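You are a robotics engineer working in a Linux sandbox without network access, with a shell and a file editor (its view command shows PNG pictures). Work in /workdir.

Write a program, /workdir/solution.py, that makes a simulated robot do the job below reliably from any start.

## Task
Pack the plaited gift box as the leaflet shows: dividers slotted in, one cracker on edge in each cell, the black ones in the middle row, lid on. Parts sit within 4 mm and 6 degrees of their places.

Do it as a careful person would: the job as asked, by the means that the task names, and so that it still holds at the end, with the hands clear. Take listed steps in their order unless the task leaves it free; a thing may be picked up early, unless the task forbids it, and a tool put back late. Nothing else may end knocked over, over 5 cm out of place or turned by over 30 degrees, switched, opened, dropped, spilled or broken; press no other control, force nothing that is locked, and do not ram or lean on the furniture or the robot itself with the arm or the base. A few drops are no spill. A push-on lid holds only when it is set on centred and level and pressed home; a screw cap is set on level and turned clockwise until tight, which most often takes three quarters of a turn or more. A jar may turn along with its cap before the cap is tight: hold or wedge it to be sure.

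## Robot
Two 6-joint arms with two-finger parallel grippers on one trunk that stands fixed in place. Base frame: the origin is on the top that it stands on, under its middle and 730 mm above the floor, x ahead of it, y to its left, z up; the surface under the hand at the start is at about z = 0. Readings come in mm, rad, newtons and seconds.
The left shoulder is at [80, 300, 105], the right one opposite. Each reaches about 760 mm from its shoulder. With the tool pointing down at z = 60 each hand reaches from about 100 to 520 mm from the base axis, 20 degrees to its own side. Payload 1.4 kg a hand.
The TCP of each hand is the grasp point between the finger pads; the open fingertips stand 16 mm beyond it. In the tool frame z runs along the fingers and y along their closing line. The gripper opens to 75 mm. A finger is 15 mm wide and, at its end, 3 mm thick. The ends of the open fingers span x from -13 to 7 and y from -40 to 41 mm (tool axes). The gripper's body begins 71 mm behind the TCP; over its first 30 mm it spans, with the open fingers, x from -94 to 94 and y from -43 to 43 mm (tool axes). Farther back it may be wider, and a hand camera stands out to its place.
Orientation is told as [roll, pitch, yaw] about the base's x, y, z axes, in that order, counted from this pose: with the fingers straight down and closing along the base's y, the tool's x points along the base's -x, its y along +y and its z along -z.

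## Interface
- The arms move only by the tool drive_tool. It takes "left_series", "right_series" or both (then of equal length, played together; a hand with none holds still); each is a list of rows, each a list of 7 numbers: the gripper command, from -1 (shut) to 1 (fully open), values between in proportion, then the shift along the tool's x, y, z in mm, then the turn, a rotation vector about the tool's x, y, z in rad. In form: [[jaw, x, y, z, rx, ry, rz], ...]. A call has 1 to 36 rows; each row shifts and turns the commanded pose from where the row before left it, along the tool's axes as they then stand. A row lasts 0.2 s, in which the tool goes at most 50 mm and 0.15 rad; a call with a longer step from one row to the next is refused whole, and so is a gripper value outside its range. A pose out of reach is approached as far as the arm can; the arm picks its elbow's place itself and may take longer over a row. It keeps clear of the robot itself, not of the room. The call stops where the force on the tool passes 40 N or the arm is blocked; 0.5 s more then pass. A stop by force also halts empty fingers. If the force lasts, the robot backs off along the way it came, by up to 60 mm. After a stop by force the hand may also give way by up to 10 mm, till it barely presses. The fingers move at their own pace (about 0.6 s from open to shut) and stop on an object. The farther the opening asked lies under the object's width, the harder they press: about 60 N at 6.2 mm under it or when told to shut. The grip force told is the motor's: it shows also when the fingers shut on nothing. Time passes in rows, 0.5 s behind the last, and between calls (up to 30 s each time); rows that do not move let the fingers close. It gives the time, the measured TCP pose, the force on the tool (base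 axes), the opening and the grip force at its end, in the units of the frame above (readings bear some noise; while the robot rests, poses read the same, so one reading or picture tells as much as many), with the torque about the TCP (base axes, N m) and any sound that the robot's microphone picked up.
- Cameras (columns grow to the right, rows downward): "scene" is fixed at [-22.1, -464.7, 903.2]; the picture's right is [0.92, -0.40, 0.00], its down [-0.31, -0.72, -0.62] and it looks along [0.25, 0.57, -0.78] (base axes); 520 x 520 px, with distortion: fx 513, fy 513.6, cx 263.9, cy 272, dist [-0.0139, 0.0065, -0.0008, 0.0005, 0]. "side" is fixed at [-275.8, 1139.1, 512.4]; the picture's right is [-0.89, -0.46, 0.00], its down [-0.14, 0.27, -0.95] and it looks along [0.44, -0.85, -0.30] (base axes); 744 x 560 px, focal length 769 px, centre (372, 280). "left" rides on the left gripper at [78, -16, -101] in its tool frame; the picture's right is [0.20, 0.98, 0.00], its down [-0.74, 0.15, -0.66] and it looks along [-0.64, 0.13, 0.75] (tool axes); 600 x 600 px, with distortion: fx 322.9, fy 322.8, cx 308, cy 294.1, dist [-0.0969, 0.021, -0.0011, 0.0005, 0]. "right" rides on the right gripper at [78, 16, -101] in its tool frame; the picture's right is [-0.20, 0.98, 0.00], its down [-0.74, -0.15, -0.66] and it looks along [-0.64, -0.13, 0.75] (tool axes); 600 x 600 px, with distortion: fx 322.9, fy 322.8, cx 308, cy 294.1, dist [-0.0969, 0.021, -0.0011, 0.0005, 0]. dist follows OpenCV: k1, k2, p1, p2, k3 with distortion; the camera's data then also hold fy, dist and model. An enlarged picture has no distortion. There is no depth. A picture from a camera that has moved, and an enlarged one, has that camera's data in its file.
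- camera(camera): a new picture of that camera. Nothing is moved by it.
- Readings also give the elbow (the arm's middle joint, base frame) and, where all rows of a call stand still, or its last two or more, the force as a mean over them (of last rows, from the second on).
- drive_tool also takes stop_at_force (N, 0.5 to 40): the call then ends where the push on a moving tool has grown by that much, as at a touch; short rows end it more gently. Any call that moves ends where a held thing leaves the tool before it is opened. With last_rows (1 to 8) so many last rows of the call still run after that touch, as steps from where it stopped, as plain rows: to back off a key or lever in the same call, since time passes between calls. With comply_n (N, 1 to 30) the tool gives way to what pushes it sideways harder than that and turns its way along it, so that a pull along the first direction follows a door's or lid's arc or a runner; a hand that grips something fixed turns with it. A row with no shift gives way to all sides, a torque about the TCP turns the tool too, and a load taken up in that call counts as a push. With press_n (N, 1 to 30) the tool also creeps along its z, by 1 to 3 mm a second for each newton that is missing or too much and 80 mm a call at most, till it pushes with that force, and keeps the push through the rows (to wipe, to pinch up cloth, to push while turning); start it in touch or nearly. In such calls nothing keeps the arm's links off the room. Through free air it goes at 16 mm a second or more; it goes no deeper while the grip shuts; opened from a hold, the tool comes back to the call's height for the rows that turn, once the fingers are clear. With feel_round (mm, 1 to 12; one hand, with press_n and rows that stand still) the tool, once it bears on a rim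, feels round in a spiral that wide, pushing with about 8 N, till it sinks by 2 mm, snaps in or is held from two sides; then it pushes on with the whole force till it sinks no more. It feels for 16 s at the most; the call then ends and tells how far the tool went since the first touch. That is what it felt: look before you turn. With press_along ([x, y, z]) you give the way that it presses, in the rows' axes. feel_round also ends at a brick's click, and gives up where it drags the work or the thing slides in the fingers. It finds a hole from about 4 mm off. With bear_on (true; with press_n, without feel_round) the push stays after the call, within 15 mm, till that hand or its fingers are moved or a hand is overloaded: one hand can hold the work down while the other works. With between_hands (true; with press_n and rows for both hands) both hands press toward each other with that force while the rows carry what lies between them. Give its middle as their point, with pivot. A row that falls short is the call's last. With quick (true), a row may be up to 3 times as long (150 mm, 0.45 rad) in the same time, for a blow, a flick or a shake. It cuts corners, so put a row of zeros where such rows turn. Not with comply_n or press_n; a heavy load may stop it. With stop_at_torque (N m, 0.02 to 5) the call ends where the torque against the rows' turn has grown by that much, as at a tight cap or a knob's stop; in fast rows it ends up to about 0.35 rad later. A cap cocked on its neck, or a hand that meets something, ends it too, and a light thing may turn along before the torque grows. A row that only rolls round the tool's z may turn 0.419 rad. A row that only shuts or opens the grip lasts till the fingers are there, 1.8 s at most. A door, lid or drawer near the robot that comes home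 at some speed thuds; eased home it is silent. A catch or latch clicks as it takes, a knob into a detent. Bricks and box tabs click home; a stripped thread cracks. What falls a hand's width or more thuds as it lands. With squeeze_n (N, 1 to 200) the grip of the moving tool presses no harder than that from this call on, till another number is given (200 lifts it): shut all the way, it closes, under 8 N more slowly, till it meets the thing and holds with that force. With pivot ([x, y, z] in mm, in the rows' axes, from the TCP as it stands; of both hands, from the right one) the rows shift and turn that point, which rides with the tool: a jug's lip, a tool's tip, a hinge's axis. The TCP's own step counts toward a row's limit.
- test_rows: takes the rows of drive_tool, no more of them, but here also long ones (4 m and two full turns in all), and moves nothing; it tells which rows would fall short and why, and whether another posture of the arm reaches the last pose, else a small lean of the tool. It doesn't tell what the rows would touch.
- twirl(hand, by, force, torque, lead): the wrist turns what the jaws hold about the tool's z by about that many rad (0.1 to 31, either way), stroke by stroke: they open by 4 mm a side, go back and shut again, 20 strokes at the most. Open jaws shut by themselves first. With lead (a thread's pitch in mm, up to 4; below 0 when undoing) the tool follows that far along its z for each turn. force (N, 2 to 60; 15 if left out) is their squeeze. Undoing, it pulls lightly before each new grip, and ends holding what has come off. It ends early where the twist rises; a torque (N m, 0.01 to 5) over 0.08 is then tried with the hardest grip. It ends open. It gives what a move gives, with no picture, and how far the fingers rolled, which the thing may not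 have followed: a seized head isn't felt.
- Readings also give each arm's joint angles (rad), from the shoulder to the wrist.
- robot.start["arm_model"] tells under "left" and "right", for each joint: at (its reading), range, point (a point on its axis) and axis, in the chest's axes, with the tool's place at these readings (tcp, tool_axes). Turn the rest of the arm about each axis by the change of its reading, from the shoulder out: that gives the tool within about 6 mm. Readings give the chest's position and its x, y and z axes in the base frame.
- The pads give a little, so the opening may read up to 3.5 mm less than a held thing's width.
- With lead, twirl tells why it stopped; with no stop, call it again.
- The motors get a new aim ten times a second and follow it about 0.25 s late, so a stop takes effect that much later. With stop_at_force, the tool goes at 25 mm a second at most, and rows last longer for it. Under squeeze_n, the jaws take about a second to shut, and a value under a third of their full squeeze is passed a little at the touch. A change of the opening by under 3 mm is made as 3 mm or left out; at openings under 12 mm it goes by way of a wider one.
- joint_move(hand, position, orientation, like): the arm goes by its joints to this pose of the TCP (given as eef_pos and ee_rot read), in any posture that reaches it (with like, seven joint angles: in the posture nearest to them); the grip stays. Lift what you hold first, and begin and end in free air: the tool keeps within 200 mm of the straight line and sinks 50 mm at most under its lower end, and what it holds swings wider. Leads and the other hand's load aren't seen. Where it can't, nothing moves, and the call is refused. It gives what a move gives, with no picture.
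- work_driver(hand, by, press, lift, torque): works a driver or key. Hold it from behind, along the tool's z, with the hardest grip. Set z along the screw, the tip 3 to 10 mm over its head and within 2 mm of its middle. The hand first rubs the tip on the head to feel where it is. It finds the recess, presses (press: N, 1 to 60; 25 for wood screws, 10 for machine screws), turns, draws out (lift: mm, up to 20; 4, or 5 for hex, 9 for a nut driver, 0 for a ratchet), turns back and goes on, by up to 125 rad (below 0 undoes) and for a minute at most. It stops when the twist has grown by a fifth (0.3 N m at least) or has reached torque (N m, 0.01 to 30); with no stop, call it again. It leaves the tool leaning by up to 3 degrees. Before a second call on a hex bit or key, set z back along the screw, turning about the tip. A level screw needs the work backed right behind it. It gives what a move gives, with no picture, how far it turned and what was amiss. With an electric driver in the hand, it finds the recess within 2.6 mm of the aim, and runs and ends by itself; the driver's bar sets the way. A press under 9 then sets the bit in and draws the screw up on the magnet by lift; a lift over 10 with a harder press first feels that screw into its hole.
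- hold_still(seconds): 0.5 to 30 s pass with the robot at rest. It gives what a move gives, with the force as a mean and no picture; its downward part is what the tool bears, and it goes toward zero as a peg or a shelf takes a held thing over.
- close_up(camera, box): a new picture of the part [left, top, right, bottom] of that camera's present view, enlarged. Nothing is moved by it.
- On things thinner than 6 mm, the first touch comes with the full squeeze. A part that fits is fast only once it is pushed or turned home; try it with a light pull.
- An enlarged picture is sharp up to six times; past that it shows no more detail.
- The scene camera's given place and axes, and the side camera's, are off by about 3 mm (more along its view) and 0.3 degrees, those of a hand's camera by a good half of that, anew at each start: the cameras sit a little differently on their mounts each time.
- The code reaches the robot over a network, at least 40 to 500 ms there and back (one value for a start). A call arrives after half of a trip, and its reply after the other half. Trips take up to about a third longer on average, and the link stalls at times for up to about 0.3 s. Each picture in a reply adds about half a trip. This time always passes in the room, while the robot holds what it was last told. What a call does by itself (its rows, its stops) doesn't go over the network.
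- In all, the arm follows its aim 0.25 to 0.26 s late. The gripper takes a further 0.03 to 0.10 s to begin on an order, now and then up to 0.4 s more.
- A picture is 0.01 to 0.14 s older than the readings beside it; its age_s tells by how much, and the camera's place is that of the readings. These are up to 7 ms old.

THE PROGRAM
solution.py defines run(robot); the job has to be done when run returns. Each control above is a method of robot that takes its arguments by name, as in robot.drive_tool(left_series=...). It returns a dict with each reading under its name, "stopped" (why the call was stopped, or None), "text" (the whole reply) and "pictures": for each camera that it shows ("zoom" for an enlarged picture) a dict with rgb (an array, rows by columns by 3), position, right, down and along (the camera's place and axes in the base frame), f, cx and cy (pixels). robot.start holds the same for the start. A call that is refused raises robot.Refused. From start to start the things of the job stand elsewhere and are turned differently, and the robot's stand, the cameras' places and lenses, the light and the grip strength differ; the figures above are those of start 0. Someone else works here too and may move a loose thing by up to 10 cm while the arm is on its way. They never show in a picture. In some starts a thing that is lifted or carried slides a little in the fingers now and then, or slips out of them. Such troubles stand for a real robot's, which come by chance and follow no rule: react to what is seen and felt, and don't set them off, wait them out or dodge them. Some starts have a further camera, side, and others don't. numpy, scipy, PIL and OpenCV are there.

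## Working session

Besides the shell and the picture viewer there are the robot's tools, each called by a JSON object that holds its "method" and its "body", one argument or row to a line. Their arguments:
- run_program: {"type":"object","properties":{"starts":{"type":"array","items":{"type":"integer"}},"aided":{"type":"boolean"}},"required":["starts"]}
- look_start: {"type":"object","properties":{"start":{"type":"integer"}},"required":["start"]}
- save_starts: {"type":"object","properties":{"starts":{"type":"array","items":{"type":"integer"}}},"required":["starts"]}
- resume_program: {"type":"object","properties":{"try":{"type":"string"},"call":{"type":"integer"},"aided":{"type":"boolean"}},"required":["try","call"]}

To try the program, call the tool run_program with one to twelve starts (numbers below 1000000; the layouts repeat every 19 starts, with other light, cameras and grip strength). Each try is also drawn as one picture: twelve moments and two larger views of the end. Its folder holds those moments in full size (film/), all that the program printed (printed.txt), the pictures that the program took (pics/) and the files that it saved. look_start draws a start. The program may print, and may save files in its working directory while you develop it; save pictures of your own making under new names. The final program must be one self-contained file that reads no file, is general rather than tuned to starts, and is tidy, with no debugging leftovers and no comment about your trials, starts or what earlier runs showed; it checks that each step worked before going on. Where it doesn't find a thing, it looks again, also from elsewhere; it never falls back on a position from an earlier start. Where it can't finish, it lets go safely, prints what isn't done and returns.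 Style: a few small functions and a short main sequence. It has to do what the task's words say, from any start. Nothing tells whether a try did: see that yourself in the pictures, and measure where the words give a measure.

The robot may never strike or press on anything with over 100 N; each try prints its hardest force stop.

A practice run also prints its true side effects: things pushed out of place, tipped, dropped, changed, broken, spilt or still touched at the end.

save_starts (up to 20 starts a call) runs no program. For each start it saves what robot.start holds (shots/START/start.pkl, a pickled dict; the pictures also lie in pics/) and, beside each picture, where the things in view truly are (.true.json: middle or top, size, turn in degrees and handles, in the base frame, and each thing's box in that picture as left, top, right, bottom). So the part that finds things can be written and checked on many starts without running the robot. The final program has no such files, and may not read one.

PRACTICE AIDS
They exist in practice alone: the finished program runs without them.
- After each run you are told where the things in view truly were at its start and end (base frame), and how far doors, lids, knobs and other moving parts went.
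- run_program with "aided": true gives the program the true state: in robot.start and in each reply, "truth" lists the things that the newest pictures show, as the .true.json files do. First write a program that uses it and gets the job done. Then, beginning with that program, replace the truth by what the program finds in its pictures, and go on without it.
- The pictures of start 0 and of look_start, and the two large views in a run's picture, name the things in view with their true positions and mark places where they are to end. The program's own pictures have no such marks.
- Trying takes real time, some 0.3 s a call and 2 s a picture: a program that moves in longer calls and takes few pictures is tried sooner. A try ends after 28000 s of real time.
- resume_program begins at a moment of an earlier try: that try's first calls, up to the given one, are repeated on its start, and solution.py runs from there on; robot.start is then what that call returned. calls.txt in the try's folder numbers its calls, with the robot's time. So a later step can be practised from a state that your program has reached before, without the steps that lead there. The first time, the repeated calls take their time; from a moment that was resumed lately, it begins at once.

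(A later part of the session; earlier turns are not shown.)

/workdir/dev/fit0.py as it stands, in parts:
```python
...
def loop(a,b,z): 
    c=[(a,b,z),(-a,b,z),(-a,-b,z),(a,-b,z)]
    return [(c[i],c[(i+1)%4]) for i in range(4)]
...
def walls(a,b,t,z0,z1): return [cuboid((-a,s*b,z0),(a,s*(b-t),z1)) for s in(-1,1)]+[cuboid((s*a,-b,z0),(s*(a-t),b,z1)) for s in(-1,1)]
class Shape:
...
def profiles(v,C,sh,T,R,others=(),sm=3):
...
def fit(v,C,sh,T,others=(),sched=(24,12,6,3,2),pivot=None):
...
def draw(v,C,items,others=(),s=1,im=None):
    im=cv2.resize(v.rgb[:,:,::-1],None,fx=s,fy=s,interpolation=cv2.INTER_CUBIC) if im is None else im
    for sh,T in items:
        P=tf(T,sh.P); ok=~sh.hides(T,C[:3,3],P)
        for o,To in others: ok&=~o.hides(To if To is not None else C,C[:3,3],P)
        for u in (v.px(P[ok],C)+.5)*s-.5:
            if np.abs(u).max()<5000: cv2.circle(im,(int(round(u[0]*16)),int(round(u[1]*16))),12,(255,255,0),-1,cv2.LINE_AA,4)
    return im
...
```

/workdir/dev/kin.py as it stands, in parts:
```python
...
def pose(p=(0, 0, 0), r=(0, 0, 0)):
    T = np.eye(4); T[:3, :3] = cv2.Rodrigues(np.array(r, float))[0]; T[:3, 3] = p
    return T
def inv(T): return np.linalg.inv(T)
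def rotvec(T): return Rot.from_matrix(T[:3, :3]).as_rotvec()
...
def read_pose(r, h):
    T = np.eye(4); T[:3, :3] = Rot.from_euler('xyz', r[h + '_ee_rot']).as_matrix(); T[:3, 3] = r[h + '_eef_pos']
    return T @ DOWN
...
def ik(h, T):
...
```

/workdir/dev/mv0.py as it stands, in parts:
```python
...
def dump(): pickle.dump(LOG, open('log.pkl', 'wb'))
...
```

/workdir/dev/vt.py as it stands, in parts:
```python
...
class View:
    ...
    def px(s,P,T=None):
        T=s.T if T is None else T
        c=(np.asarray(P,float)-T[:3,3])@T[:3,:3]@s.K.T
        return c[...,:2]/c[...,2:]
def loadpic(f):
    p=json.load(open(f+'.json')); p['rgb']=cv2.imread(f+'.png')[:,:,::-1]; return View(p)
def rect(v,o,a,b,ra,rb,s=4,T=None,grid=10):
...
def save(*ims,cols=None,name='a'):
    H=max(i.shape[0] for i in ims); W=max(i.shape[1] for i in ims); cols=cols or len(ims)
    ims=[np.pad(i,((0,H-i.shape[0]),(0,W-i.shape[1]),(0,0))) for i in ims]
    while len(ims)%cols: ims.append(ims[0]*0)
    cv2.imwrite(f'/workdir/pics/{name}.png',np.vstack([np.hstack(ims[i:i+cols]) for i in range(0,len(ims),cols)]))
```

View /workdir/pics/a.png

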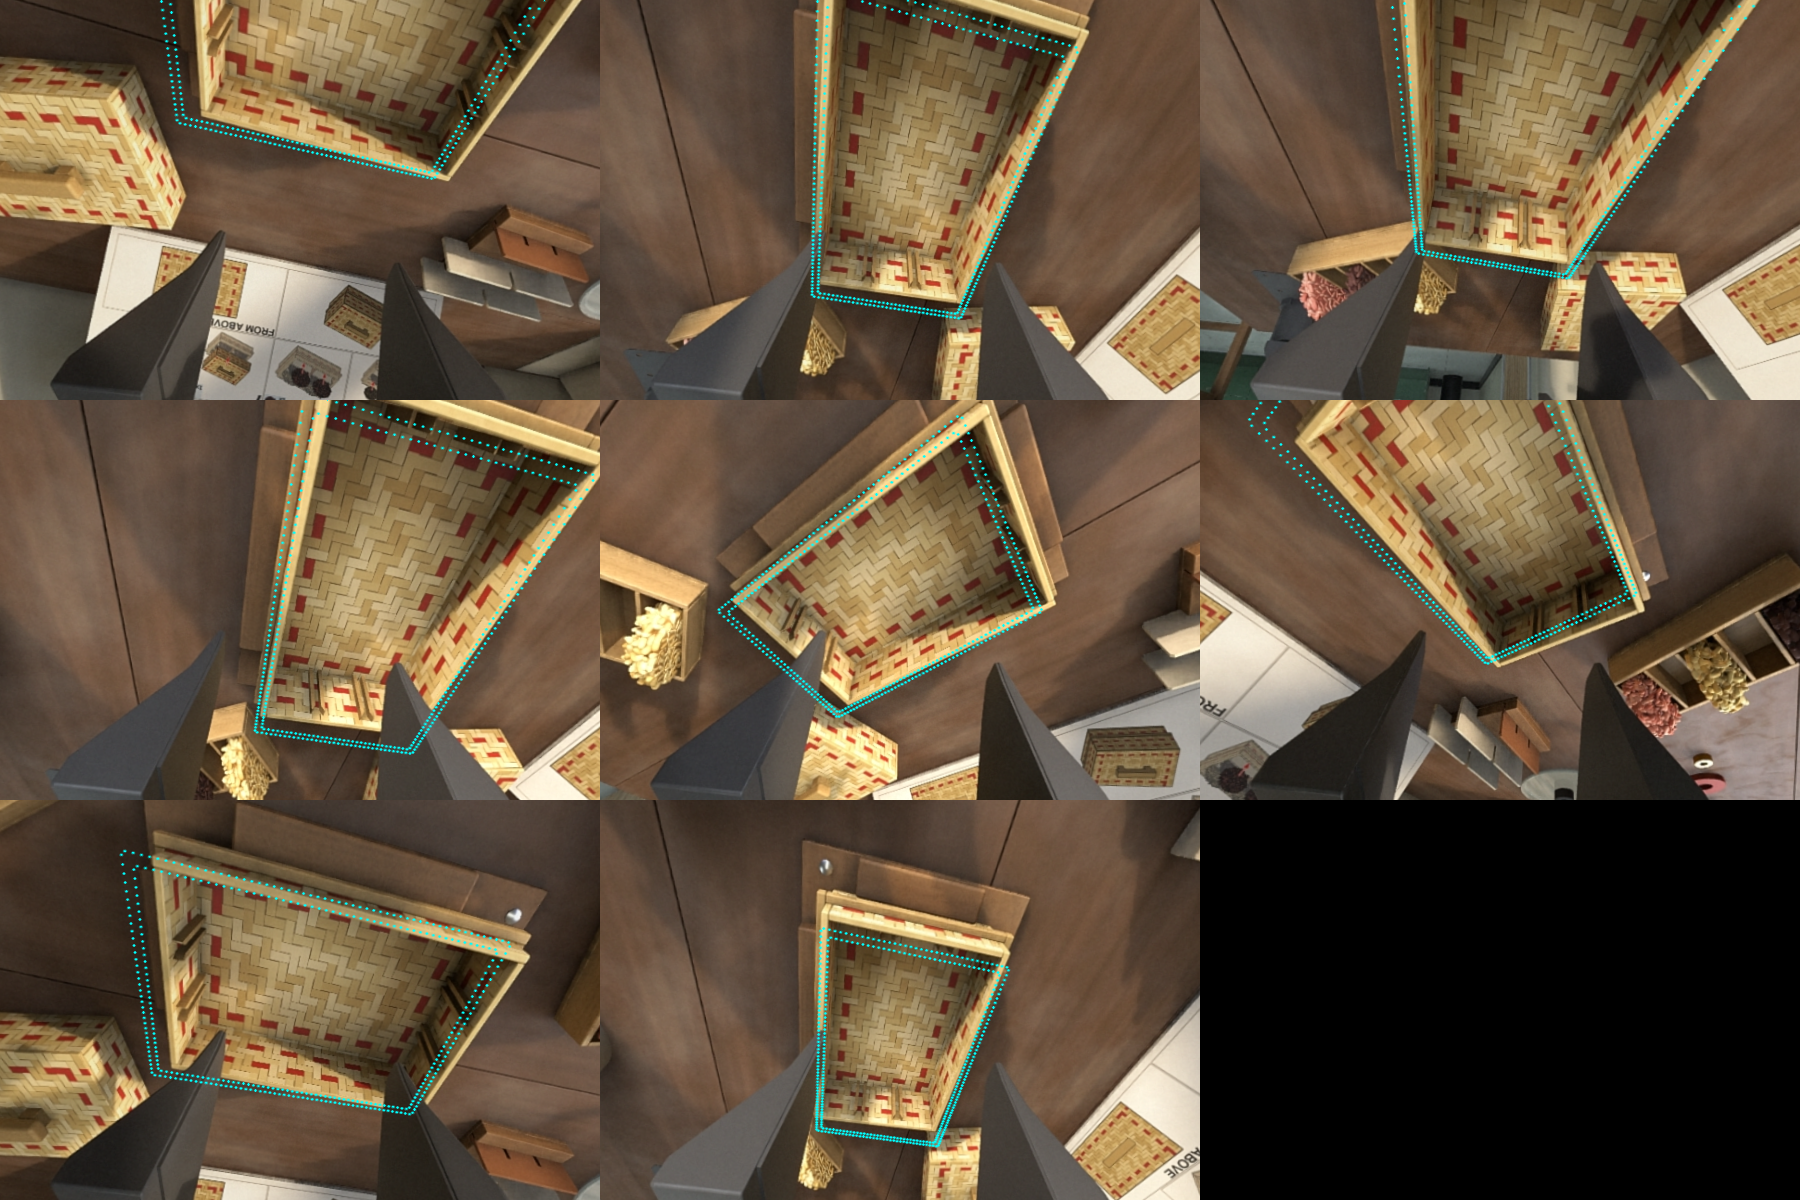

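```bash
cd /workdir/dev; cat >> fit0.py <<'E'

from scipy.ndimage import gaussian_filter1d
def search(v,C,sh,T,others=(),R=45,sig=(8,.04),n=4000,seed=0,pivot=None):
    rng=np.random.default_rng(seed)
    oth=[(o,To if To is not None else C) for o,To in others]
    idx,P,u,nn,k,mag=profiles(v,C,sh,T,R,oth)
    c=C[:3,3]; mv=lambda d:pose(c+d[:3],d[3:])@pose(-c)
    sd=np.repeat(sig,3)
    J=np.array([((v.px(P,mv(d*sd)@C)-u)*nn).sum(1)/.01 for d in np.eye(6)*.01]).T
    s=mag**2/(mag**2+.2**2); rows=np.arange(len(J))
    X=rng.normal(size=(n,6))
    at=lambda X:np.clip(np.rint((X@J.T-k[0])*2).astype(int),0,len(k)-1)
    for sg,keep in((4,200),(2.5,100),(1.5,50),(1,20)):
        W=gaussian_filter1d(s,sg*2,axis=1,mode='constant')+1e-6; M=gaussian_filter1d(s*k,sg*2,axis=1,mode='constant')/W
        X=X[np.argsort(-W[rows,at(X)].mean(1))[:keep]]
        for it in range(10):
            a=at(X); w=W[rows,a]; w=w/w.mean(1,keepdims=True)
            H=np.einsum('hn,nij->hij',w,J[:,:,None]*J[:,None,:],optimize=True)+np.eye(6)*sg**2
            X=np.linalg.solve(H,((w*M[rows,a])@J)[...,None])[...,0]
    sc=W[rows,at(X)].mean(1); b=sc.argmax()
    return mv(X[b]*sd)@C
E
cat > t1.py <<'E'
from fit0 import *
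import time
BOX=Shape(loop(83,55,58)+loop(79,51,58),walls(83,55,4,6,58))
LOG=pickle.load(open('../runs/004_start0/log.pkl','rb'))
B=pose((290,70,0),(0,0,-np.pi/2)); ims=[]; out={}
for n in ['b1','b1z','b4','b5','b7','b7z','b8','b6','b2']:
    v=View(LOG[n]); t=time.time(); C=search(v,pose((0,-13,0))@v.T,BOX,B); C,sc,m=fit(v,C,BOX,B,sched=(4,3,2)); ims.append(draw(v,C,[(BOX,B)])[:400])
    Tm=read_pose(LOG[n]['r'],'left'); Tt=C@inv(v.T)@Tm; out[n]=C
    print(n,round(sc,2),m,'dp',Tt[:3,3]-Tm[:3,3],'dr',np.degrees(rotvec(Tt@inv(Tm))),ik('left',Tt)*57.3-ik('left',Tm)*57.3,round(time.time()-t,2))
save(*[cv2.resize(i,None,fx=.8,fy=.8,interpolation=cv2.INTER_AREA) for i in ims],cols=3); pickle.dump(out,open('c4.pkl','wb'))
E
python3 t1.py
```

```text
b1 0.88 273 dp [ -6.46 -12.25  25.89] dr [-2.99 -2.67  0.86] [-2.08 -1.85 -3.88  1.75  0.29  2.93] 0.08
b1z 0.76 335 dp [-4.58 -4.69  3.88] dr [-2.06 -2.58  1.1 ] [-1.29 -2.76  2.46 -2.9   0.75  2.37] 0.07
b4 0.86 323 dp [-7.76 -7.05 18.89] dr [-2.41 -4.23  1.01] [-2.8  -3.81  0.12 -0.62  2.31  3.71] 0.07
b5 0.86 354 dp [ -4.06 -12.27  30.55] dr [-1.25  0.42  1.19] [ -1.17   2.09 -10.     7.34  -1.2    2.36] 0.08
b7 0.85 354 dp [  1.78 -14.22  12.24] dr [-1.72 -3.48  0.97] [-1.93 -1.27 -1.58 -0.89  1.07  2.86] 0.08
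b7z 0.84 308 dp [  1.75 -14.18  11.76] dr [-1.49 -3.68  1.13] [-2.06 -1.29 -1.47 -0.97  1.39  3.14] 0.08
b8 0.83 354 dp [ -4.19 -11.61   4.48] dr [ 0.7  -2.93  0.67] [-3.33 -0.13 -0.69 -0.68  2.6   3.97] 0.08
b6 0.84 291 dp [ -4.31 -25.25  22.84] dr [-1.83 -3.59  0.89] [-4.64 -0.01 -5.17  2.22  1.17  5.58] 0.07
b2 0.83 296 dp [-5.56 17.02 17.25] dr [-1.62 -4.34  0.99] [ 0.62 -7.35  4.22 -1.13  1.79 -0.12] 0.06
```

View /workdir/pics/a.png

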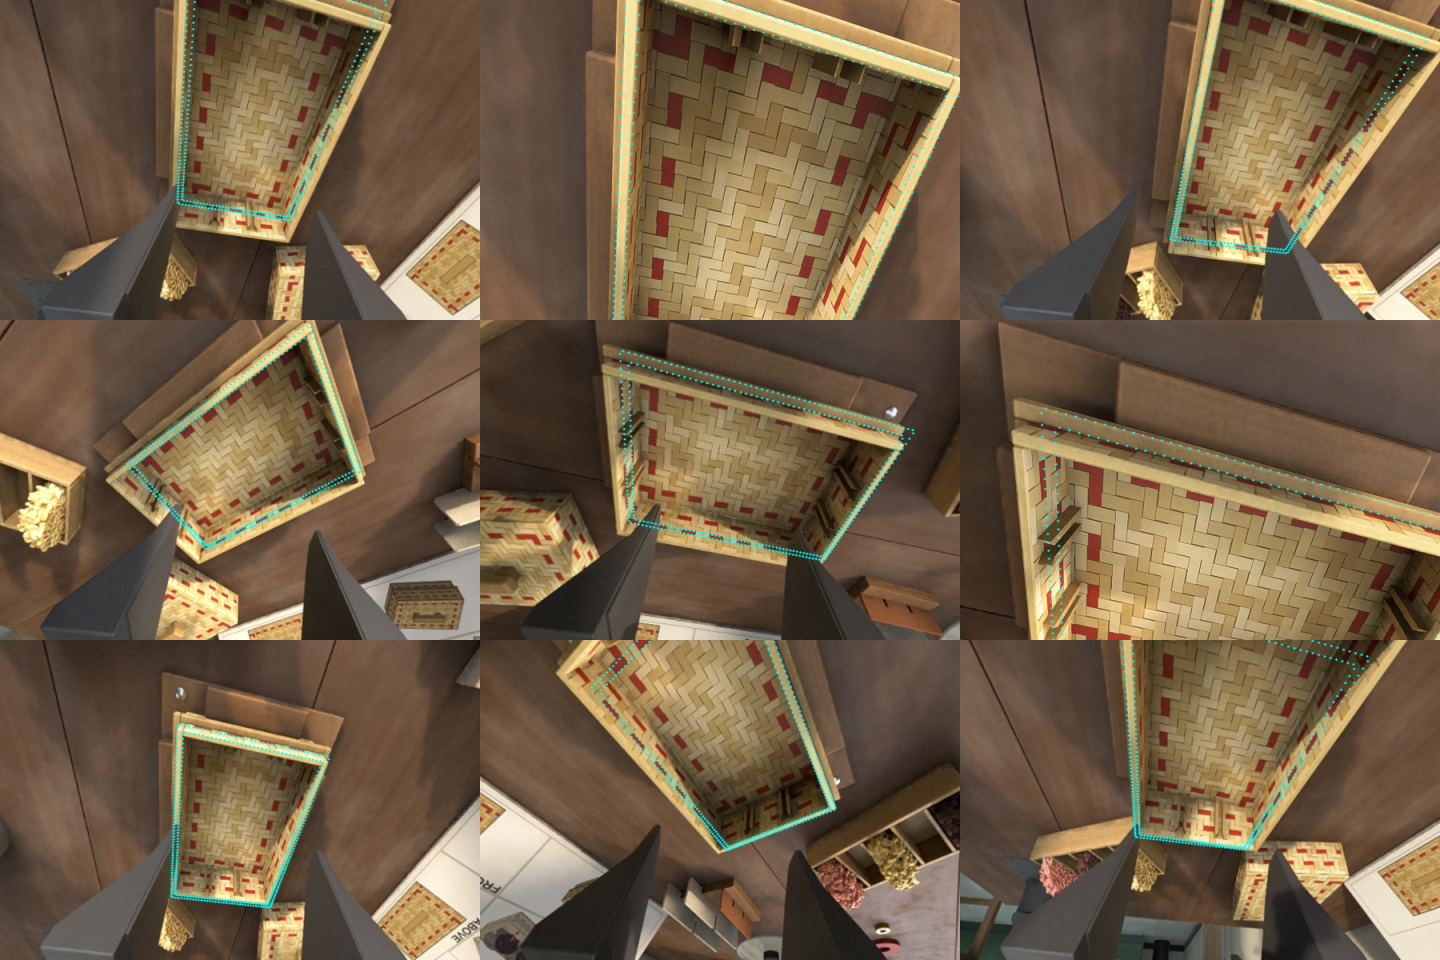

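```bash
cd /workdir/dev; cat > t2.py <<'E'
from fit0 import *
import cv2
def feat(rgb):
    L=np.log(cv2.GaussianBlur(rgb.astype(np.float32),(0,0),.8)+4); return np.dstack([L[...,0]-L[...,1],L[...,1]-L[...,2],L[...,1]])
def show(rgb):
    F=feat(rgb); return [rgb[:,:,::-1],cv2.applyColorMap(np.clip((F[...,0]+.1)*255,0,255).astype(np.uint8),cv2.COLORMAP_TURBO),cv2.applyColorMap(np.clip((F[...,1]+.1)*255,0,255).astype(np.uint8),cv2.COLORMAP_TURBO)]
r=lambda f:cv2.imread(f)[:,:,::-1]
pts={'../runs/004_start0/b1z.png':dict(floor=(300,250),floorsh=(300,130),red=(370,95),red2=(280,433),rim=(180,150),table=(60,200),tablesh=(120,380),jig=(150,200),finger=(80,560)),
'../runs/004_start0/s0z.png':dict(black=(180,280),yellow=(325,310),pink=(460,340),wood=(300,190),inner=(255,280),table=(400,80)),
'../runs/004_start0/d0z.png':dict(brown=(210,280),cream=(455,160),creamtop=(347,130),creamsh=(425,230),block=(270,260),block2=(190,280),table=(100,200))}
for f,d in pts.items():
    F=cv2.blur(feat(r(f)),(5,5)); print({k:F[y,x].round(2).tolist() for k,(x,y) in d.items()}.__repr__().replace('0000000','').replace('9999999','')[:10],' '.join('%s %.2f %.2f %.1f |'%(k,*F[y,x]) for k,(x,y) in d.items()))
ims=[]
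for f in ['../shots/7/pics/000_scene.png','../shots/2/pics/000_scene.png','../runs/004_start0/d0.png']: ims+=[cv2.resize(i,(440,440)) for i in show(r(f))]
save(*ims,cols=3)
E
python3 t2.py
```

```text
{'floor':  floor 0.16 0.40 5.0 | floorsh 0.19 0.45 4.5 | red 0.85 0.15 3.8 | red2 1.01 0.29 3.9 | rim 0.08 0.34 5.4 | table 0.21 0.19 4.4 | tablesh 0.21 0.17 4.3 | jig 0.29 0.34 4.5 | finger 0.05 0.04 4.7 |
{'black':  black 0.36 0.08 4.4 | yellow 0.16 0.52 5.2 | pink 0.20 0.13 5.3 | wood 0.08 0.31 5.5 | inner 0.19 0.30 4.5 | table 0.26 0.22 4.8 |
{'brown':  brown 0.39 0.42 4.8 | cream 0.04 0.09 4.7 | creamtop 0.05 0.13 5.3 | creamsh 0.05 0.09 4.6 | block 0.26 0.30 4.3 | block2 0.31 0.38 4.7 | table 0.23 0.19 4.5 |
```

View /workdir/pics/a.png

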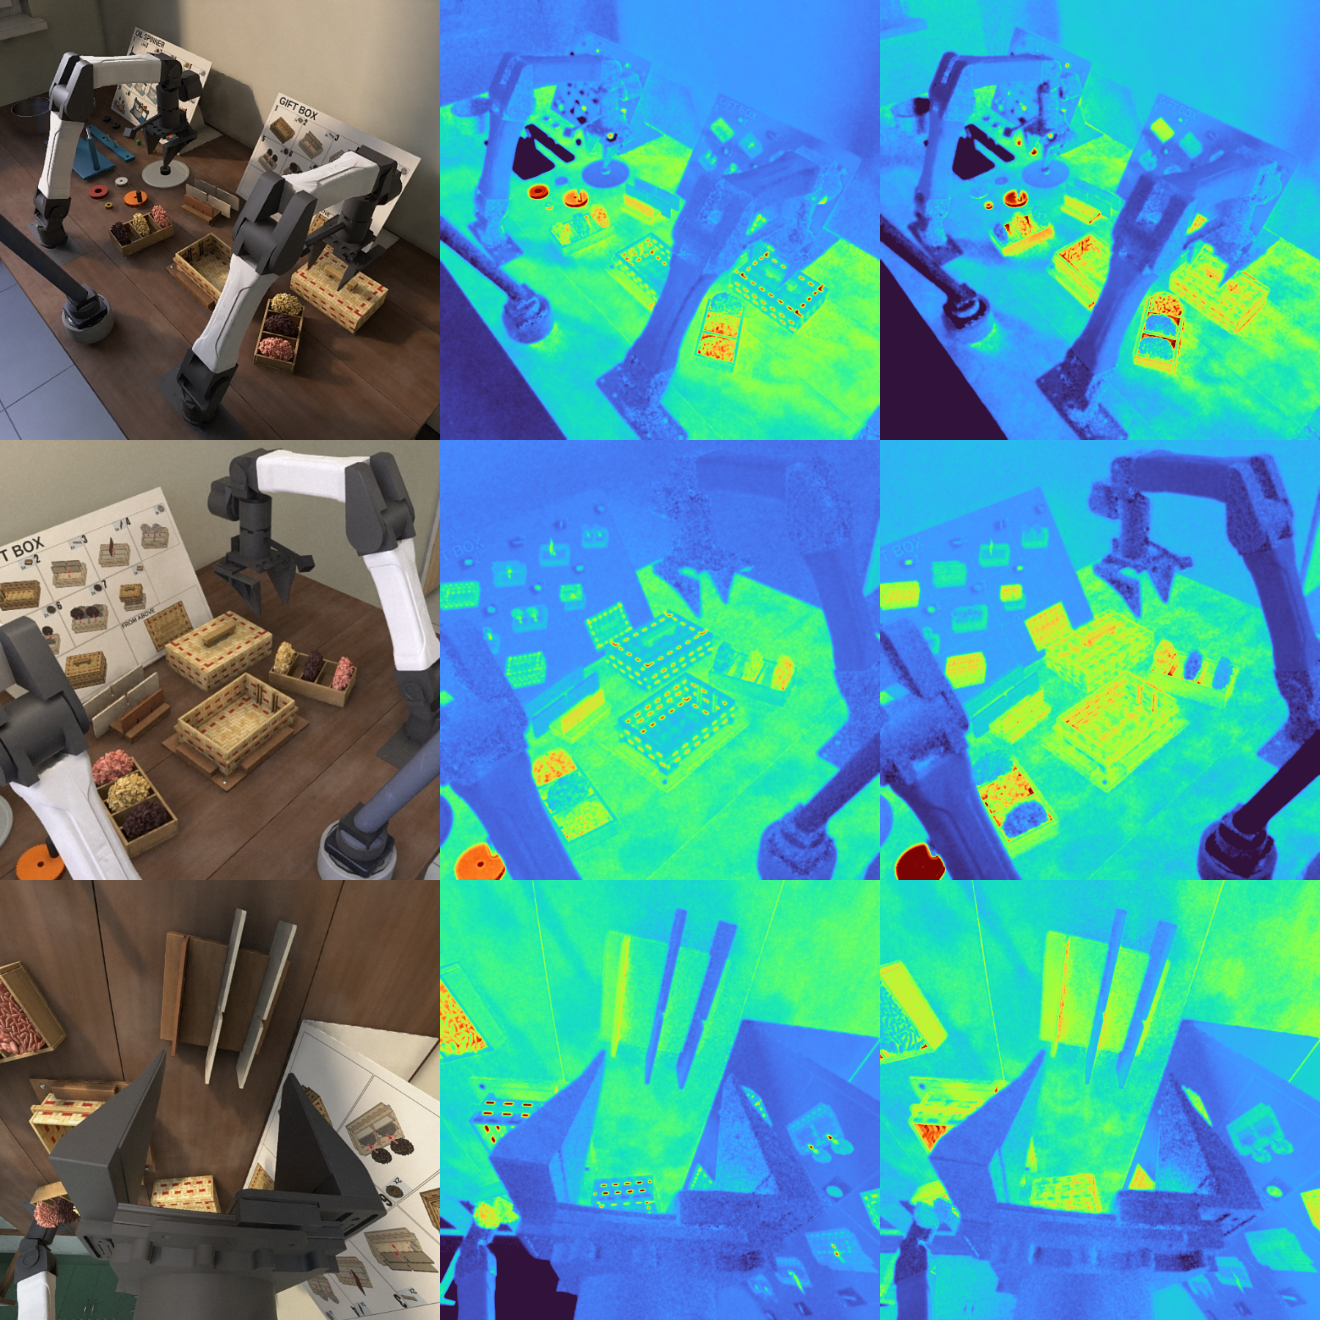

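```bash
cd /workdir/dev; cat > fit1.py <<'E'
from vt import *
from scipy.spatial import ConvexHull
from scipy.ndimage import gaussian_filter1d
import itertools
COL=dict(table=(.25,.22,4.5),straw=(.14,.42,5.1),red=(.85,.2,4.1),wood=(.15,.40,5.1),cream=(.05,.11,5.2),brown=(.42,.45,4.7),block=(.30,.36,4.5),
         black=(.35,.03,3.8),yellow=(.15,.55,5.2),pink=(.5,.12,5.0),hand=(.03,.03,4.2),jig=(.30,.35,4.6))
COL={k:np.array(v)*[1,1,.25] for k,v in COL.items()}
def tf(T,P): return np.asarray(P,float)@T[:3,:3].T+T[:3,3]
def cuboid(lo,hi): return np.array(list(itertools.product(*zip(lo,hi))),float)
def slab(a,b,z0,z1): return cuboid((-a,-b,z0),(a,b,z1))
def walls(a,b,t,z0,z1): return [cuboid((-a,s*b,z0),(a,s*(b-t),z1)) for s in(-1,1)]+[cuboid((s*a,-b,z0),(s*(a-t),b,z1)) for s in(-1,1)]
class Shape:
    def __init__(s,parts,tiles=(),step=3.):
        s.parts=[]; E=[]
        for c,m in parts:
            h=ConvexHull(c); eq=h.equations.round(5)+0.; s.parts.append((np.unique(eq,axis=0).astype(np.float32),COL[m]))
            for i,nb in enumerate(h.neighbors):
                for j in nb:
                    if j>i and eq[i,:3]@eq[j,:3]<.99: E.append(c[np.intersect1d(h.simplices[i],h.simplices[j])])
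        ne=len(E)
        for q in tiles: E+=[(q[i],q[(i+1)%4]) for i in range(4)]
        P=[];D=[];I=[]
        for g,(a,b) in enumerate(np.array(E,float)):
            L=np.linalg.norm(b-a); n=max(1,int(L/(step if g<ne else 2*step)))
            for i in range(n): P.append(a+(b-a)*(i+.5)/n); D.append((b-a)/L); I.append(np.zeros(3) if g<ne else np.mean(tiles[(g-ne)//4],0)-(a+b)/2)
        s.P,s.D,s.I=np.array(P),np.array(D),np.array(I)
def cast(things,eye,d):
    """returns depth (in units of d), colour, owner"""
    near=np.full(len(d),np.inf,np.float32); col=np.tile(COL['table'],(len(d),1)); who=np.full(len(d),-1)
    for n,(sh,T) in enumerate(things):
        e=(eye-T[:3,3])@T[:3,:3]; dl=(d@T[:3,:3]).T.astype(np.float32)
        for E,c in sh.parts:
            b=E[:,:3]@dl+np.float32(1e-9); t=-(E[:,:3]@e+E[:,3]).astype(np.float32)[:,None]/b
            tin=np.where(b<0,t,0); t0=tin.max(0); hit=np.nonzero((t0<np.where(b>0,t,np.inf).min(0))&(t0<near)&(t0>0))[0]
            near[hit]=t0[hit]; who[hit]=n; col[hit]=c; col[hit,2]+=.1*(E[tin[:,hit].argmax(0),:3]@T[2,:3]-1)
    return near,col,who
def features(v):
    if not hasattr(v,'F'):
        L=np.log(cv2.GaussianBlur(v.rgb.astype(np.float32),(0,0),.7)+6); v.F=np.dstack([L[...,0]-L[...,1],L[...,1]-L[...,2],L[...,1]*.25])
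    return v.F
def rays(v,C,u): return np.c_[u,np.ones(len(u))]@np.linalg.inv(v.K).T@C[:3,:3].T
def samples(v,C,sh,T,others=(),masks=()):
    P=tf(T,sh.P); z=(P-C[:3,3])@C[:3,2]; u=v.px(P,C); ok=(z>20)&(u>3).all(1)&(u<np.array(v.rgb.shape[1::-1])-4).all(1)
    idx=np.nonzero(ok)[0]; things=[(sh,T),*others,*masks]
    idx=idx[cast(things,C[:3,3],rays(v,C,u[idx]))[0]>z[idx]-1.]
    P,u=P[idx],u[idx]; t=v.px(P+sh.D[idx]@T[:3,:3].T,C)-u; n=t[:,::-1]*[1,-1]/np.linalg.norm(t,axis=1,keepdims=True)
    (_,ca,wa),(_,cb,wb)=[cast(things,C[:3,3],rays(v,C,u+n*s)) for s in(1.2,-1.2)]
    e=ca-cb; ins=((v.px(P+sh.I[idx]@T[:3,:3].T,C)-u)*n).sum(1); tile=sh.I[idx].any(1)
    e[tile]=(np.sign(ins)*(np.abs(ins)>.8))[tile,None]*(COL['red']-COL['straw'])
    ok=(np.linalg.norm(e,axis=1)>.05)&(np.maximum(wa,wb)<=len(others))
    return P[ok],u[ok],t[ok],n[ok],e[ok]
def profiles(v,u,t,n,e,R):
    k=np.arange(-R-1.5,R+1.51,.5); pr=0
    for a in(-1,0,1):
        w=(u[:,None]+n[:,None]*k[None,:,None]+(t*a)[:,None]).astype(np.float32)
        pr=pr+cv2.remap(features(v),w[...,0],w[...,1],cv2.INTER_LINEAR,borderMode=cv2.BORDER_REPLICATE)/3
    g=pr[:,6:]-pr[:,:-6]; m=np.linalg.norm(e,axis=1,keepdims=True)
    a=np.einsum('nkc,nc->nk',g,e/m).clip(0); cos2=a**2/((g**2).sum(2)+1e-5)
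    return k[3:-3],np.tanh(a/np.maximum(m,.15))*cos2,np.minimum(m[:,0]/.25,1)
def refine(v,C,sh,T,others=(),masks=(),R=(30,8,3),sd=(10,10,10,.05,.05,.05),pivot=None,seed=0):
    """moves the thing; returns new T"""
    rng=np.random.default_rng(seed); sd=np.array(sd); T0=T; x0=np.zeros(6)
    A=pose(C[:3,3]) if pivot is None else pivot
    mv=lambda x:A@pose((x*sd)[:3],(x*sd)[3:])@inv(A)@T0
    for r in R:
        T=mv(x0); P,u,t,n,e=samples(v,C,sh,T,others,masks)
        if len(P)<15: return T,0,0
        k,s,wt=profiles(v,u,t,n,e,r); s=s*wt[:,None]
        J=np.array([((v.px(tf(mv(x0+d)@inv(T),P),C)-u)*n).sum(1)/.01 for d in np.eye(6)*.01]).T; rows=np.arange(len(J)); JJ=(J[:,:,None]*J[:,None,:]).reshape(len(J),36)
        X=np.zeros((1,6)) if r<10 else rng.normal(size=(3000,6))*[1,1,.6,.6,.6,.6]
        at=lambda X:np.clip(np.rint((X@J.T-k[0])*2).astype(int),0,len(k)-1)
        for sg,keep in(((5,60),(3,30),(1.5,10)) if r>=10 else ((r/3,1),(r/5+.3,1))):
            W=gaussian_filter1d(s,sg*2,axis=1,mode='constant')+1e-6; M=gaussian_filter1d(s*k,sg*2,axis=1,mode='constant')/W
            X=X[np.argsort(-W[rows,at(X)].mean(1))[:keep]]
            for it in range(12):
                a=at(X); w=W[rows,a]; w=w/w.mean(1,keepdims=True); lam=4*sg**2
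                X=np.linalg.solve((w@JJ).reshape(-1,6,6)+np.eye(6)*lam,((w*M[rows,a])@J-lam*x0)[...,None])[...,0]
        sc=s[rows,at(X)].sum(1)/wt.sum(); x0=x0+X[sc.argmax()]
    return mv(x0),sc.max(),len(P)
def draw(v,C,items,others=(),masks=(),s=1,im=None):
    im=cv2.resize(v.rgb[:,:,::-1],None,fx=s,fy=s,interpolation=cv2.INTER_CUBIC) if im is None else im
    for sh,T in items:
        for u in (samples(v,C,sh,T,others,masks)[1]+.5)*s-.5: cv2.circle(im,(int(round(u[0]*16)),int(round(u[1]*16))),12,(255,255,0),-1,cv2.LINE_AA,4)
    return im
E
cat > t1.py <<'E'
from fit1 import *
import time
BOX=Shape([(c,'straw') for c in walls(83,55,4,6,58)+walls(88,60,5,37,42)+[slab(82,54,6,10)]]+[(slab(105,77,0,6),'jig')])
LOG=pickle.load(open('../runs/004_start0/log.pkl','rb'))
B=pose((290,70,0),(0,0,-np.pi/2)); ims=[]; out={}
for n in ['b1','b1z','b4','b5','b7','b7z','b8','b6','b2']:
    v=View(LOG[n]); t=time.time(); C=pose((-3,-13,0))@v.T; T,sc,m=refine(v,C,BOX,B,R=(40,8,3,3)); C=B@inv(T)@C; ims.append(draw(v,C,[(BOX,B)])[:400+200*(n[-1]=='z')])
    Tm=read_pose(LOG[n]['r'],'left'); Tt=C@inv(v.T)@Tm; out[n]=C
    print(n,round(sc,2),m,'dp',Tt[:3,3]-Tm[:3,3],'dr',np.degrees(rotvec(Tt@inv(Tm))),ik('left',Tt)*57.3-ik('left',Tm)*57.3,round(time.time()-t,2))
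save(*[cv2.resize(i,None,fx=.7,fy=.7,interpolation=cv2.INTER_AREA) for i in ims],cols=3); pickle.dump(out,open('c4.pkl','wb'))
E
python3 t1.py
```

```text
b1 0.35 380 dp [-5.51 -5.13  2.03] dr [-1.81 -3.06  0.96] [-1.72 -2.95  3.19 -3.52  1.3   2.65] 0.08
b1z 0.38 407 dp [-5.75 -5.04  2.46] dr [-1.93 -3.24  1.1 ] [-1.76 -3.18  3.37 -3.68  1.37  2.83] 0.06
b4 0.35 382 dp [-3.47 -6.89  3.92] dr [-1.72 -1.1   1.03] [-1.02 -1.07  0.18 -1.16 -0.04  2.05] 0.06
b5 0.33 618 dp [-2.27 -7.72  2.18] dr [-1.51 -0.83  0.77] [-0.81 -0.68  0.14 -1.1  -0.52  1.59] 0.09
b7 0.3 704 dp [-0.88 -7.73  2.77] dr [-1.69 -0.59  1.02] [-0.53 -0.63  0.13 -1.06 -0.89  1.57] 0.1
b7z 0.29 631 dp [ 0.75 -6.92  4.16] dr [-1.76  0.36  1.21] [ 0.07  0.16 -1.07  0.04 -1.57  1.15] 0.08
b8 0.29 769 dp [-0.21 -8.59  3.66] dr [-0.5  -1.06  0.77] [-1.28  0.45 -1.44 -0.11  0.38  2.05] 0.11
b6 0.38 310 dp [ -0.45 -11.56   3.96] dr [-1.41 -1.95  0.95] [-1.81 -0.6  -0.2  -1.14  0.23  2.8 ] 0.05
b2 0.31 320 dp [-7.62 -2.9   3.89] dr [-1.5  -3.81  0.75] [-2.3  -4.41  4.31 -4.28  2.35  2.56] 0.05
```

View /workdir/pics/a.png

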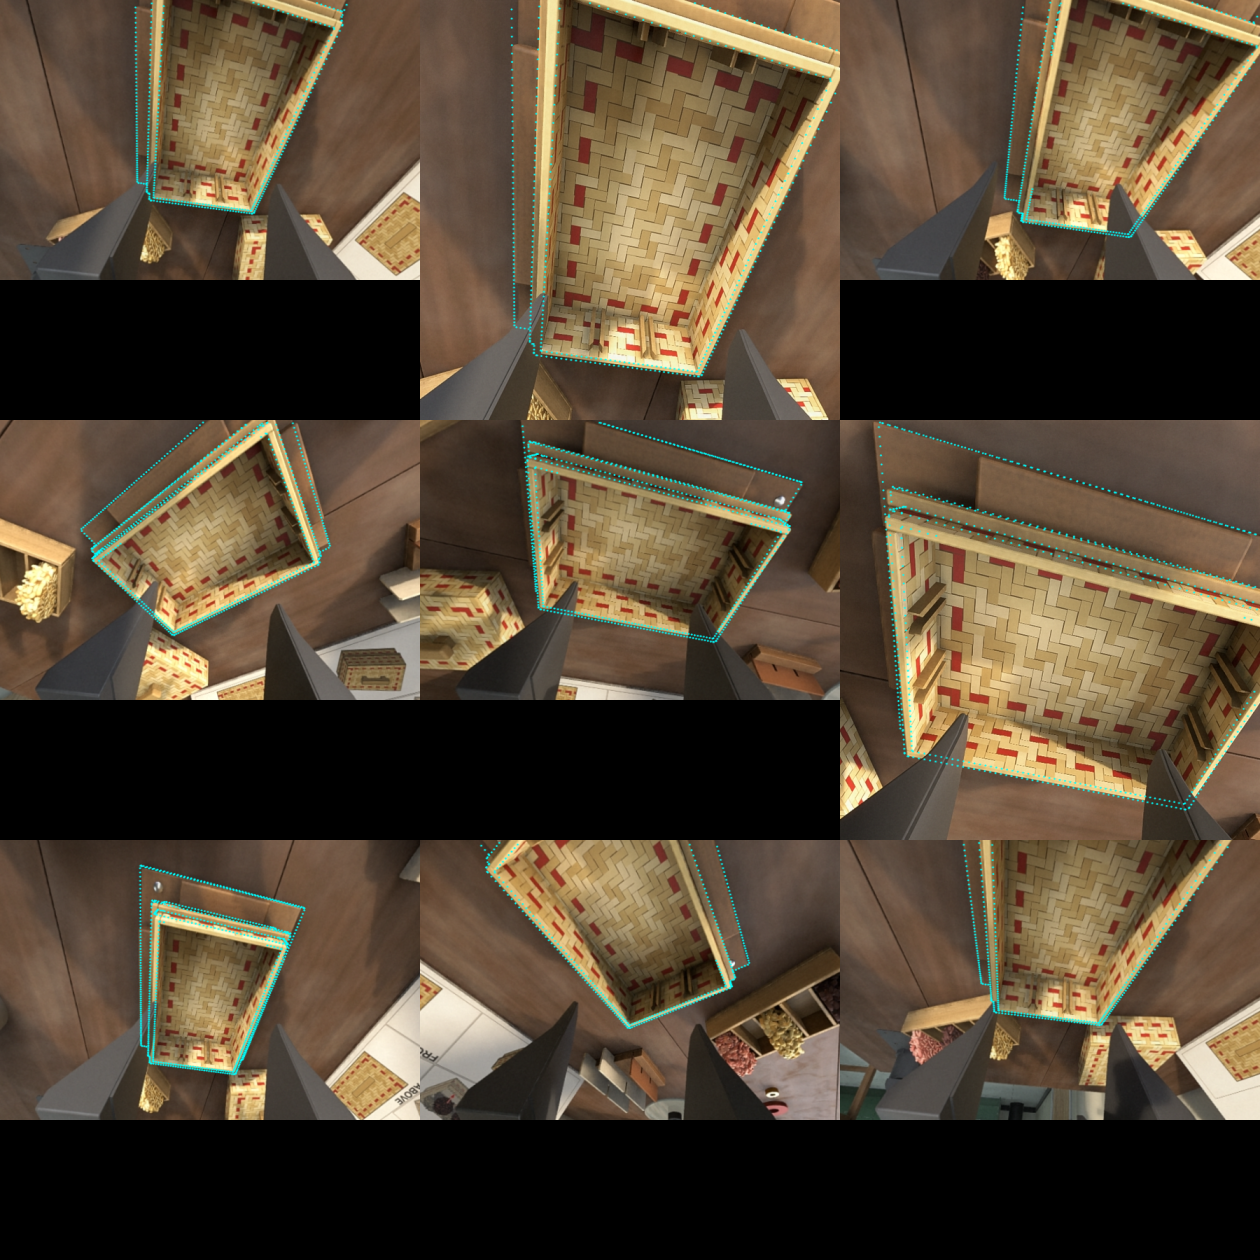

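```bash
cd /workdir/dev; cat > t3.py <<'E'
from fit1 import *
LOG=pickle.load(open('../runs/004_start0/log.pkl','rb')); CC=pickle.load(open('c4.pkl','rb'))
B=pose((290,70,0),(0,0,-np.pi/2))
def R(n,o,a,b,ra,rb,s=4): return rect(View(LOG[n]),o,a,b,ra,rb,s,T=inv(B)@CC[n])
X,Y,Z=np.eye(3)
a=[R('b5',(0,0,10),X,Y,(-90,90),(-60,60)),R('b1z',(0,0,10),X,Y,(-90,90),(-60,60))]
b=[R('b7z',(0,51,0),X,-Z,(-90,90),(-62,0)),R('b6',(0,-51,0),X,-Z,(-90,90),(-62,0)),R('b1z',(79,0,0),Y,-Z,(-90,90),(-62,0)),R('b7z',(-79,0,0),Y,-Z,(-90,90),(-62,0))]
save(np.vstack([a[0],b[0],b[2]]),np.vstack([a[1],b[1],b[3]]))
E
python3 t3.py
```

```text
(no output)
```

View /workdir/pics/a.png

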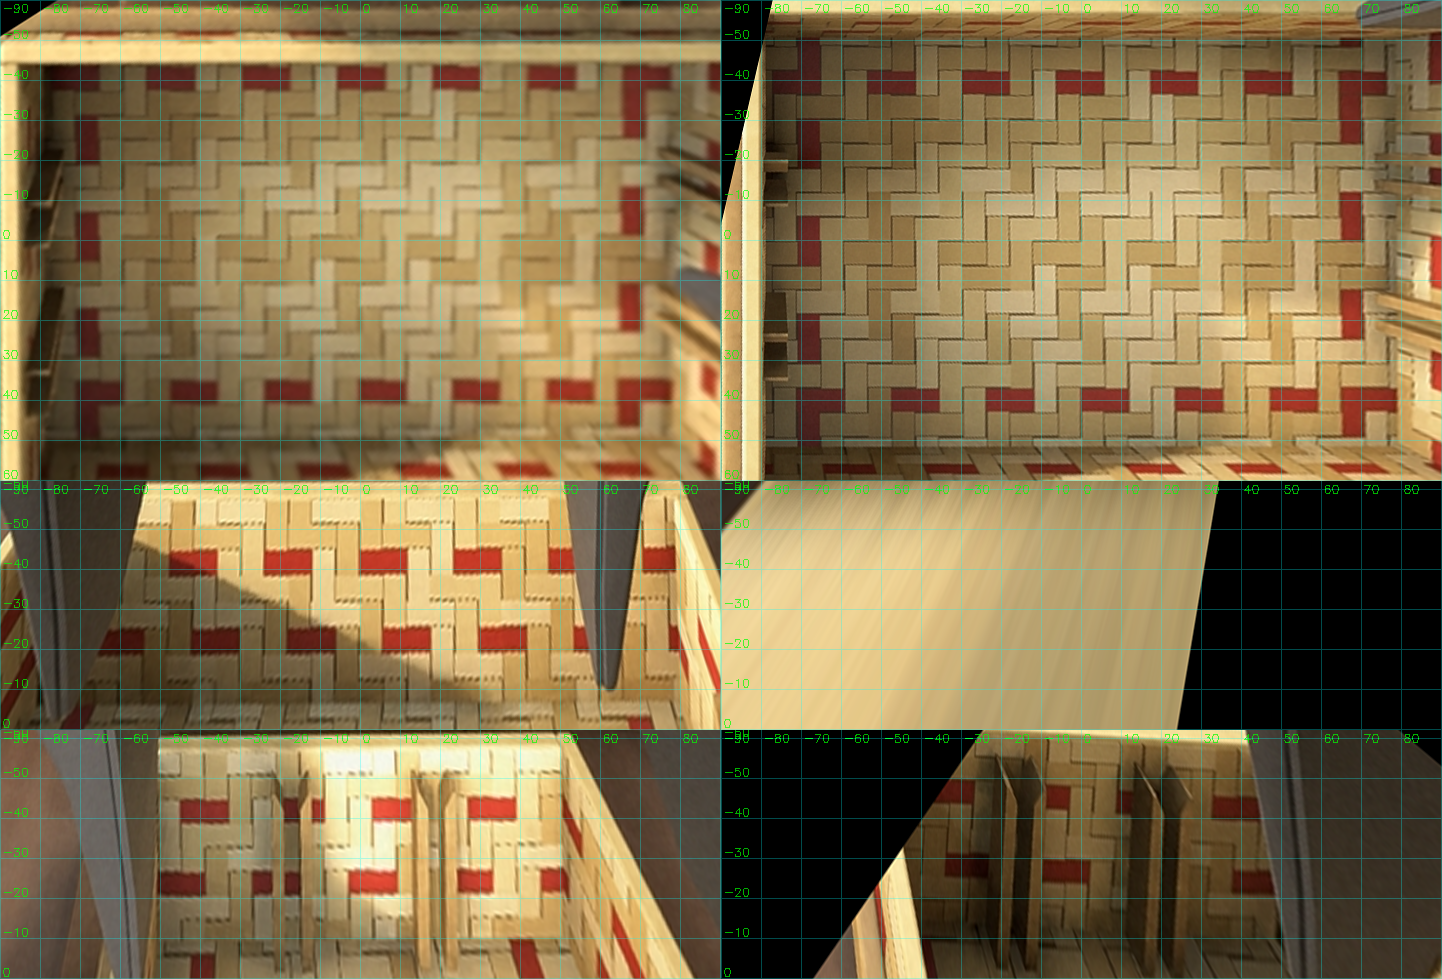

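```bash
cd /workdir/dev; cat > models0.py <<'E'
from fit1 import *
def weave(corner,u,v,nu,nv,phase,both=False):
    corner,u,v=np.array(corner,float),np.array(u,float)/nu,np.array(v,float)/nv; out=[]
    def tile(i,j,w,h):
        if i>=0 and j>=0 and i+w<=nu and j+h<=nv: out.append(np.array([corner+u*(i+a*w)+v*(j+b*h) for a,b in((0,0),(1,0),(1,1),(0,1))]))
    for j in(2,nv-3):
        for i in range(nu):
            if (i-j)%4==phase and (not both or 2<i<nu-4): tile(i,j,2,1)
    for i in(2,nu-3)*both:
        for j in range(3,nv-4):
            if (i-j-1)%4==(phase+2)%4: tile(i,j,1,2)
    return out
def box_tiles():
    t=weave((-83,-55,10),(166,0,0),(0,110,0),28,18,3,True)
    for s in(1,-1):
        t+=weave((-83*s,51*s,6),(166*s,0,0),(0,0,52),28,8,1)+weave((79*s,51*s,6),(0,-102*s,0),(0,0,52),17,8,1)
    return t
BOX=Shape([(c,'straw') for c in walls(83,55,4,6,58)+walls(88,60,5,37,42)+[slab(82,54,6,10)]]+[(slab(105,77,0,6),'jig')],box_tiles())
E
cat > t1.py <<'E'
from models0 import *
import time
LOG=pickle.load(open('../runs/004_start0/log.pkl','rb'))
B=pose((290,70,0),(0,0,-np.pi/2)); ims=[]; out={}
for n in ['b0','b1','b1z','b4','b5','b7','b7z','b8','b6','b2','b3']:
    v=View(LOG[n]); t=time.time(); C=v.T; T,sc,m=refine(v,C,BOX,B,R=(40,8,3,3)); C=B@inv(T)@C; ims.append(draw(v,C,[(BOX,B)]))
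    Tm=read_pose(LOG[n]['r'],'left'); Tt=C@inv(v.T)@Tm; out[n]=C
    print(n,round(sc,2),m,'dp',Tt[:3,3]-Tm[:3,3],'dr',np.degrees(rotvec(Tt@inv(Tm))),ik('left',Tt)*57.3-ik('left',Tm)*57.3,round(time.time()-t,2))
pickle.dump(out,open('c4.pkl','wb'))
X,Y,Z=np.eye(3)
v=loadpic('../runs/002_start10/pics/006_zoom'); B=pose((290,-30,0),(0,0,-np.pi/2)); T,sc,m=refine(v,v.T,BOX,B,R=(30,8,3,3),sd=(3,3,3,.005,.005,.005)); print(sc,T[:3,3],np.degrees(rotvec(T)))
E=B@inv(T); C=inv(T)@v.T
a=[rect(v,(0,-55,0),X,-Z,(-90,90),(-62,0),4,C),rect(v,(-83,0,0),-Y,-Z,(-90,90),(-62,0),4,C),rect(v,(0,0,6),X,-Y,(-120,60),(20,90),4,C)]
v=loadpic('../runs/002_start10/pics/007_zoom'); C=inv(pose((446,-217,0),(0,0,np.radians(-96))))@E@v.T
b=[rect(v,(0,0,50),X,-Y,(-95,95),(-65,65),4,C),rect(v,(0,-59,0),X,-Z,(-95,95),(-60,5),4,C),rect(v,(-87,0,0),-Y,-Z,(-95,95),(-60,5),4,C)]
save(np.vstack(a),np.vstack(b))
E
python3 t1.py
```

```text
b0 0.41 402 dp [-3.68 -8.45  3.37] dr [-1.85 -2.36  1.22] [-1.52 -2.13  2.18 -2.59  0.76  2.68] 0.08
b1 0.37 588 dp [-5.1  -5.11  2.06] dr [-1.9  -2.85  1.03] [-1.56 -2.83  3.   -3.4   1.08  2.57] 0.1
b1z 0.38 645 dp [-5.14 -4.87  2.37] dr [-2.03 -2.88  1.09] [-1.5  -2.99  3.11 -3.48  1.01  2.57] 0.1
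b4 0.38 649 dp [-3.82 -6.67  3.54] dr [-1.98 -1.42  1.03] [-1.11 -1.51  0.78 -1.71  0.08  2.13] 0.09
b5 0.34 808 dp [-3.25 -7.52  1.85] dr [-1.6  -1.45  0.71] [-1.08 -1.39  1.08 -1.83 -0.14  1.79] 0.12
b7 0.29 918 dp [-1.34 -6.55  2.79] dr [-2.29 -0.94  0.97] [-0.33 -1.5   1.24 -1.95 -1.13  1.32] 0.12
b7z 0.27 843 dp [ 0.66 -6.79  3.81] dr [-1.84  0.23  1.11] [ 0.06 -0.01 -0.79 -0.23 -1.55  1.07] 0.11
b8 0.28 958 dp [-1.06 -7.99  3.57] dr [-0.73 -1.47  0.82] [-1.38 -0.2  -0.69 -0.66  0.52  2.19] 0.13
b6 0.4 468 dp [ -0.86 -10.72   3.67] dr [-1.69 -2.18  0.91] [-1.71 -1.13  0.48 -1.66  0.15  2.65] 0.07
b2 0.35 500 dp [-5.72 -3.8   3.89] dr [-1.29 -2.75  0.99] [-1.83 -3.17  2.91 -3.21  1.7   2.52] 0.08
b3 0.38 362 dp [-3.97 -2.7   3.69] dr [-1.97 -1.8   0.92] [-0.86 -2.78  2.88 -3.15  0.52  1.74] 0.06
0.24752895710390851 [296.18 -28.9    1.96] [  0.03  -0.42 -89.9 ]
```

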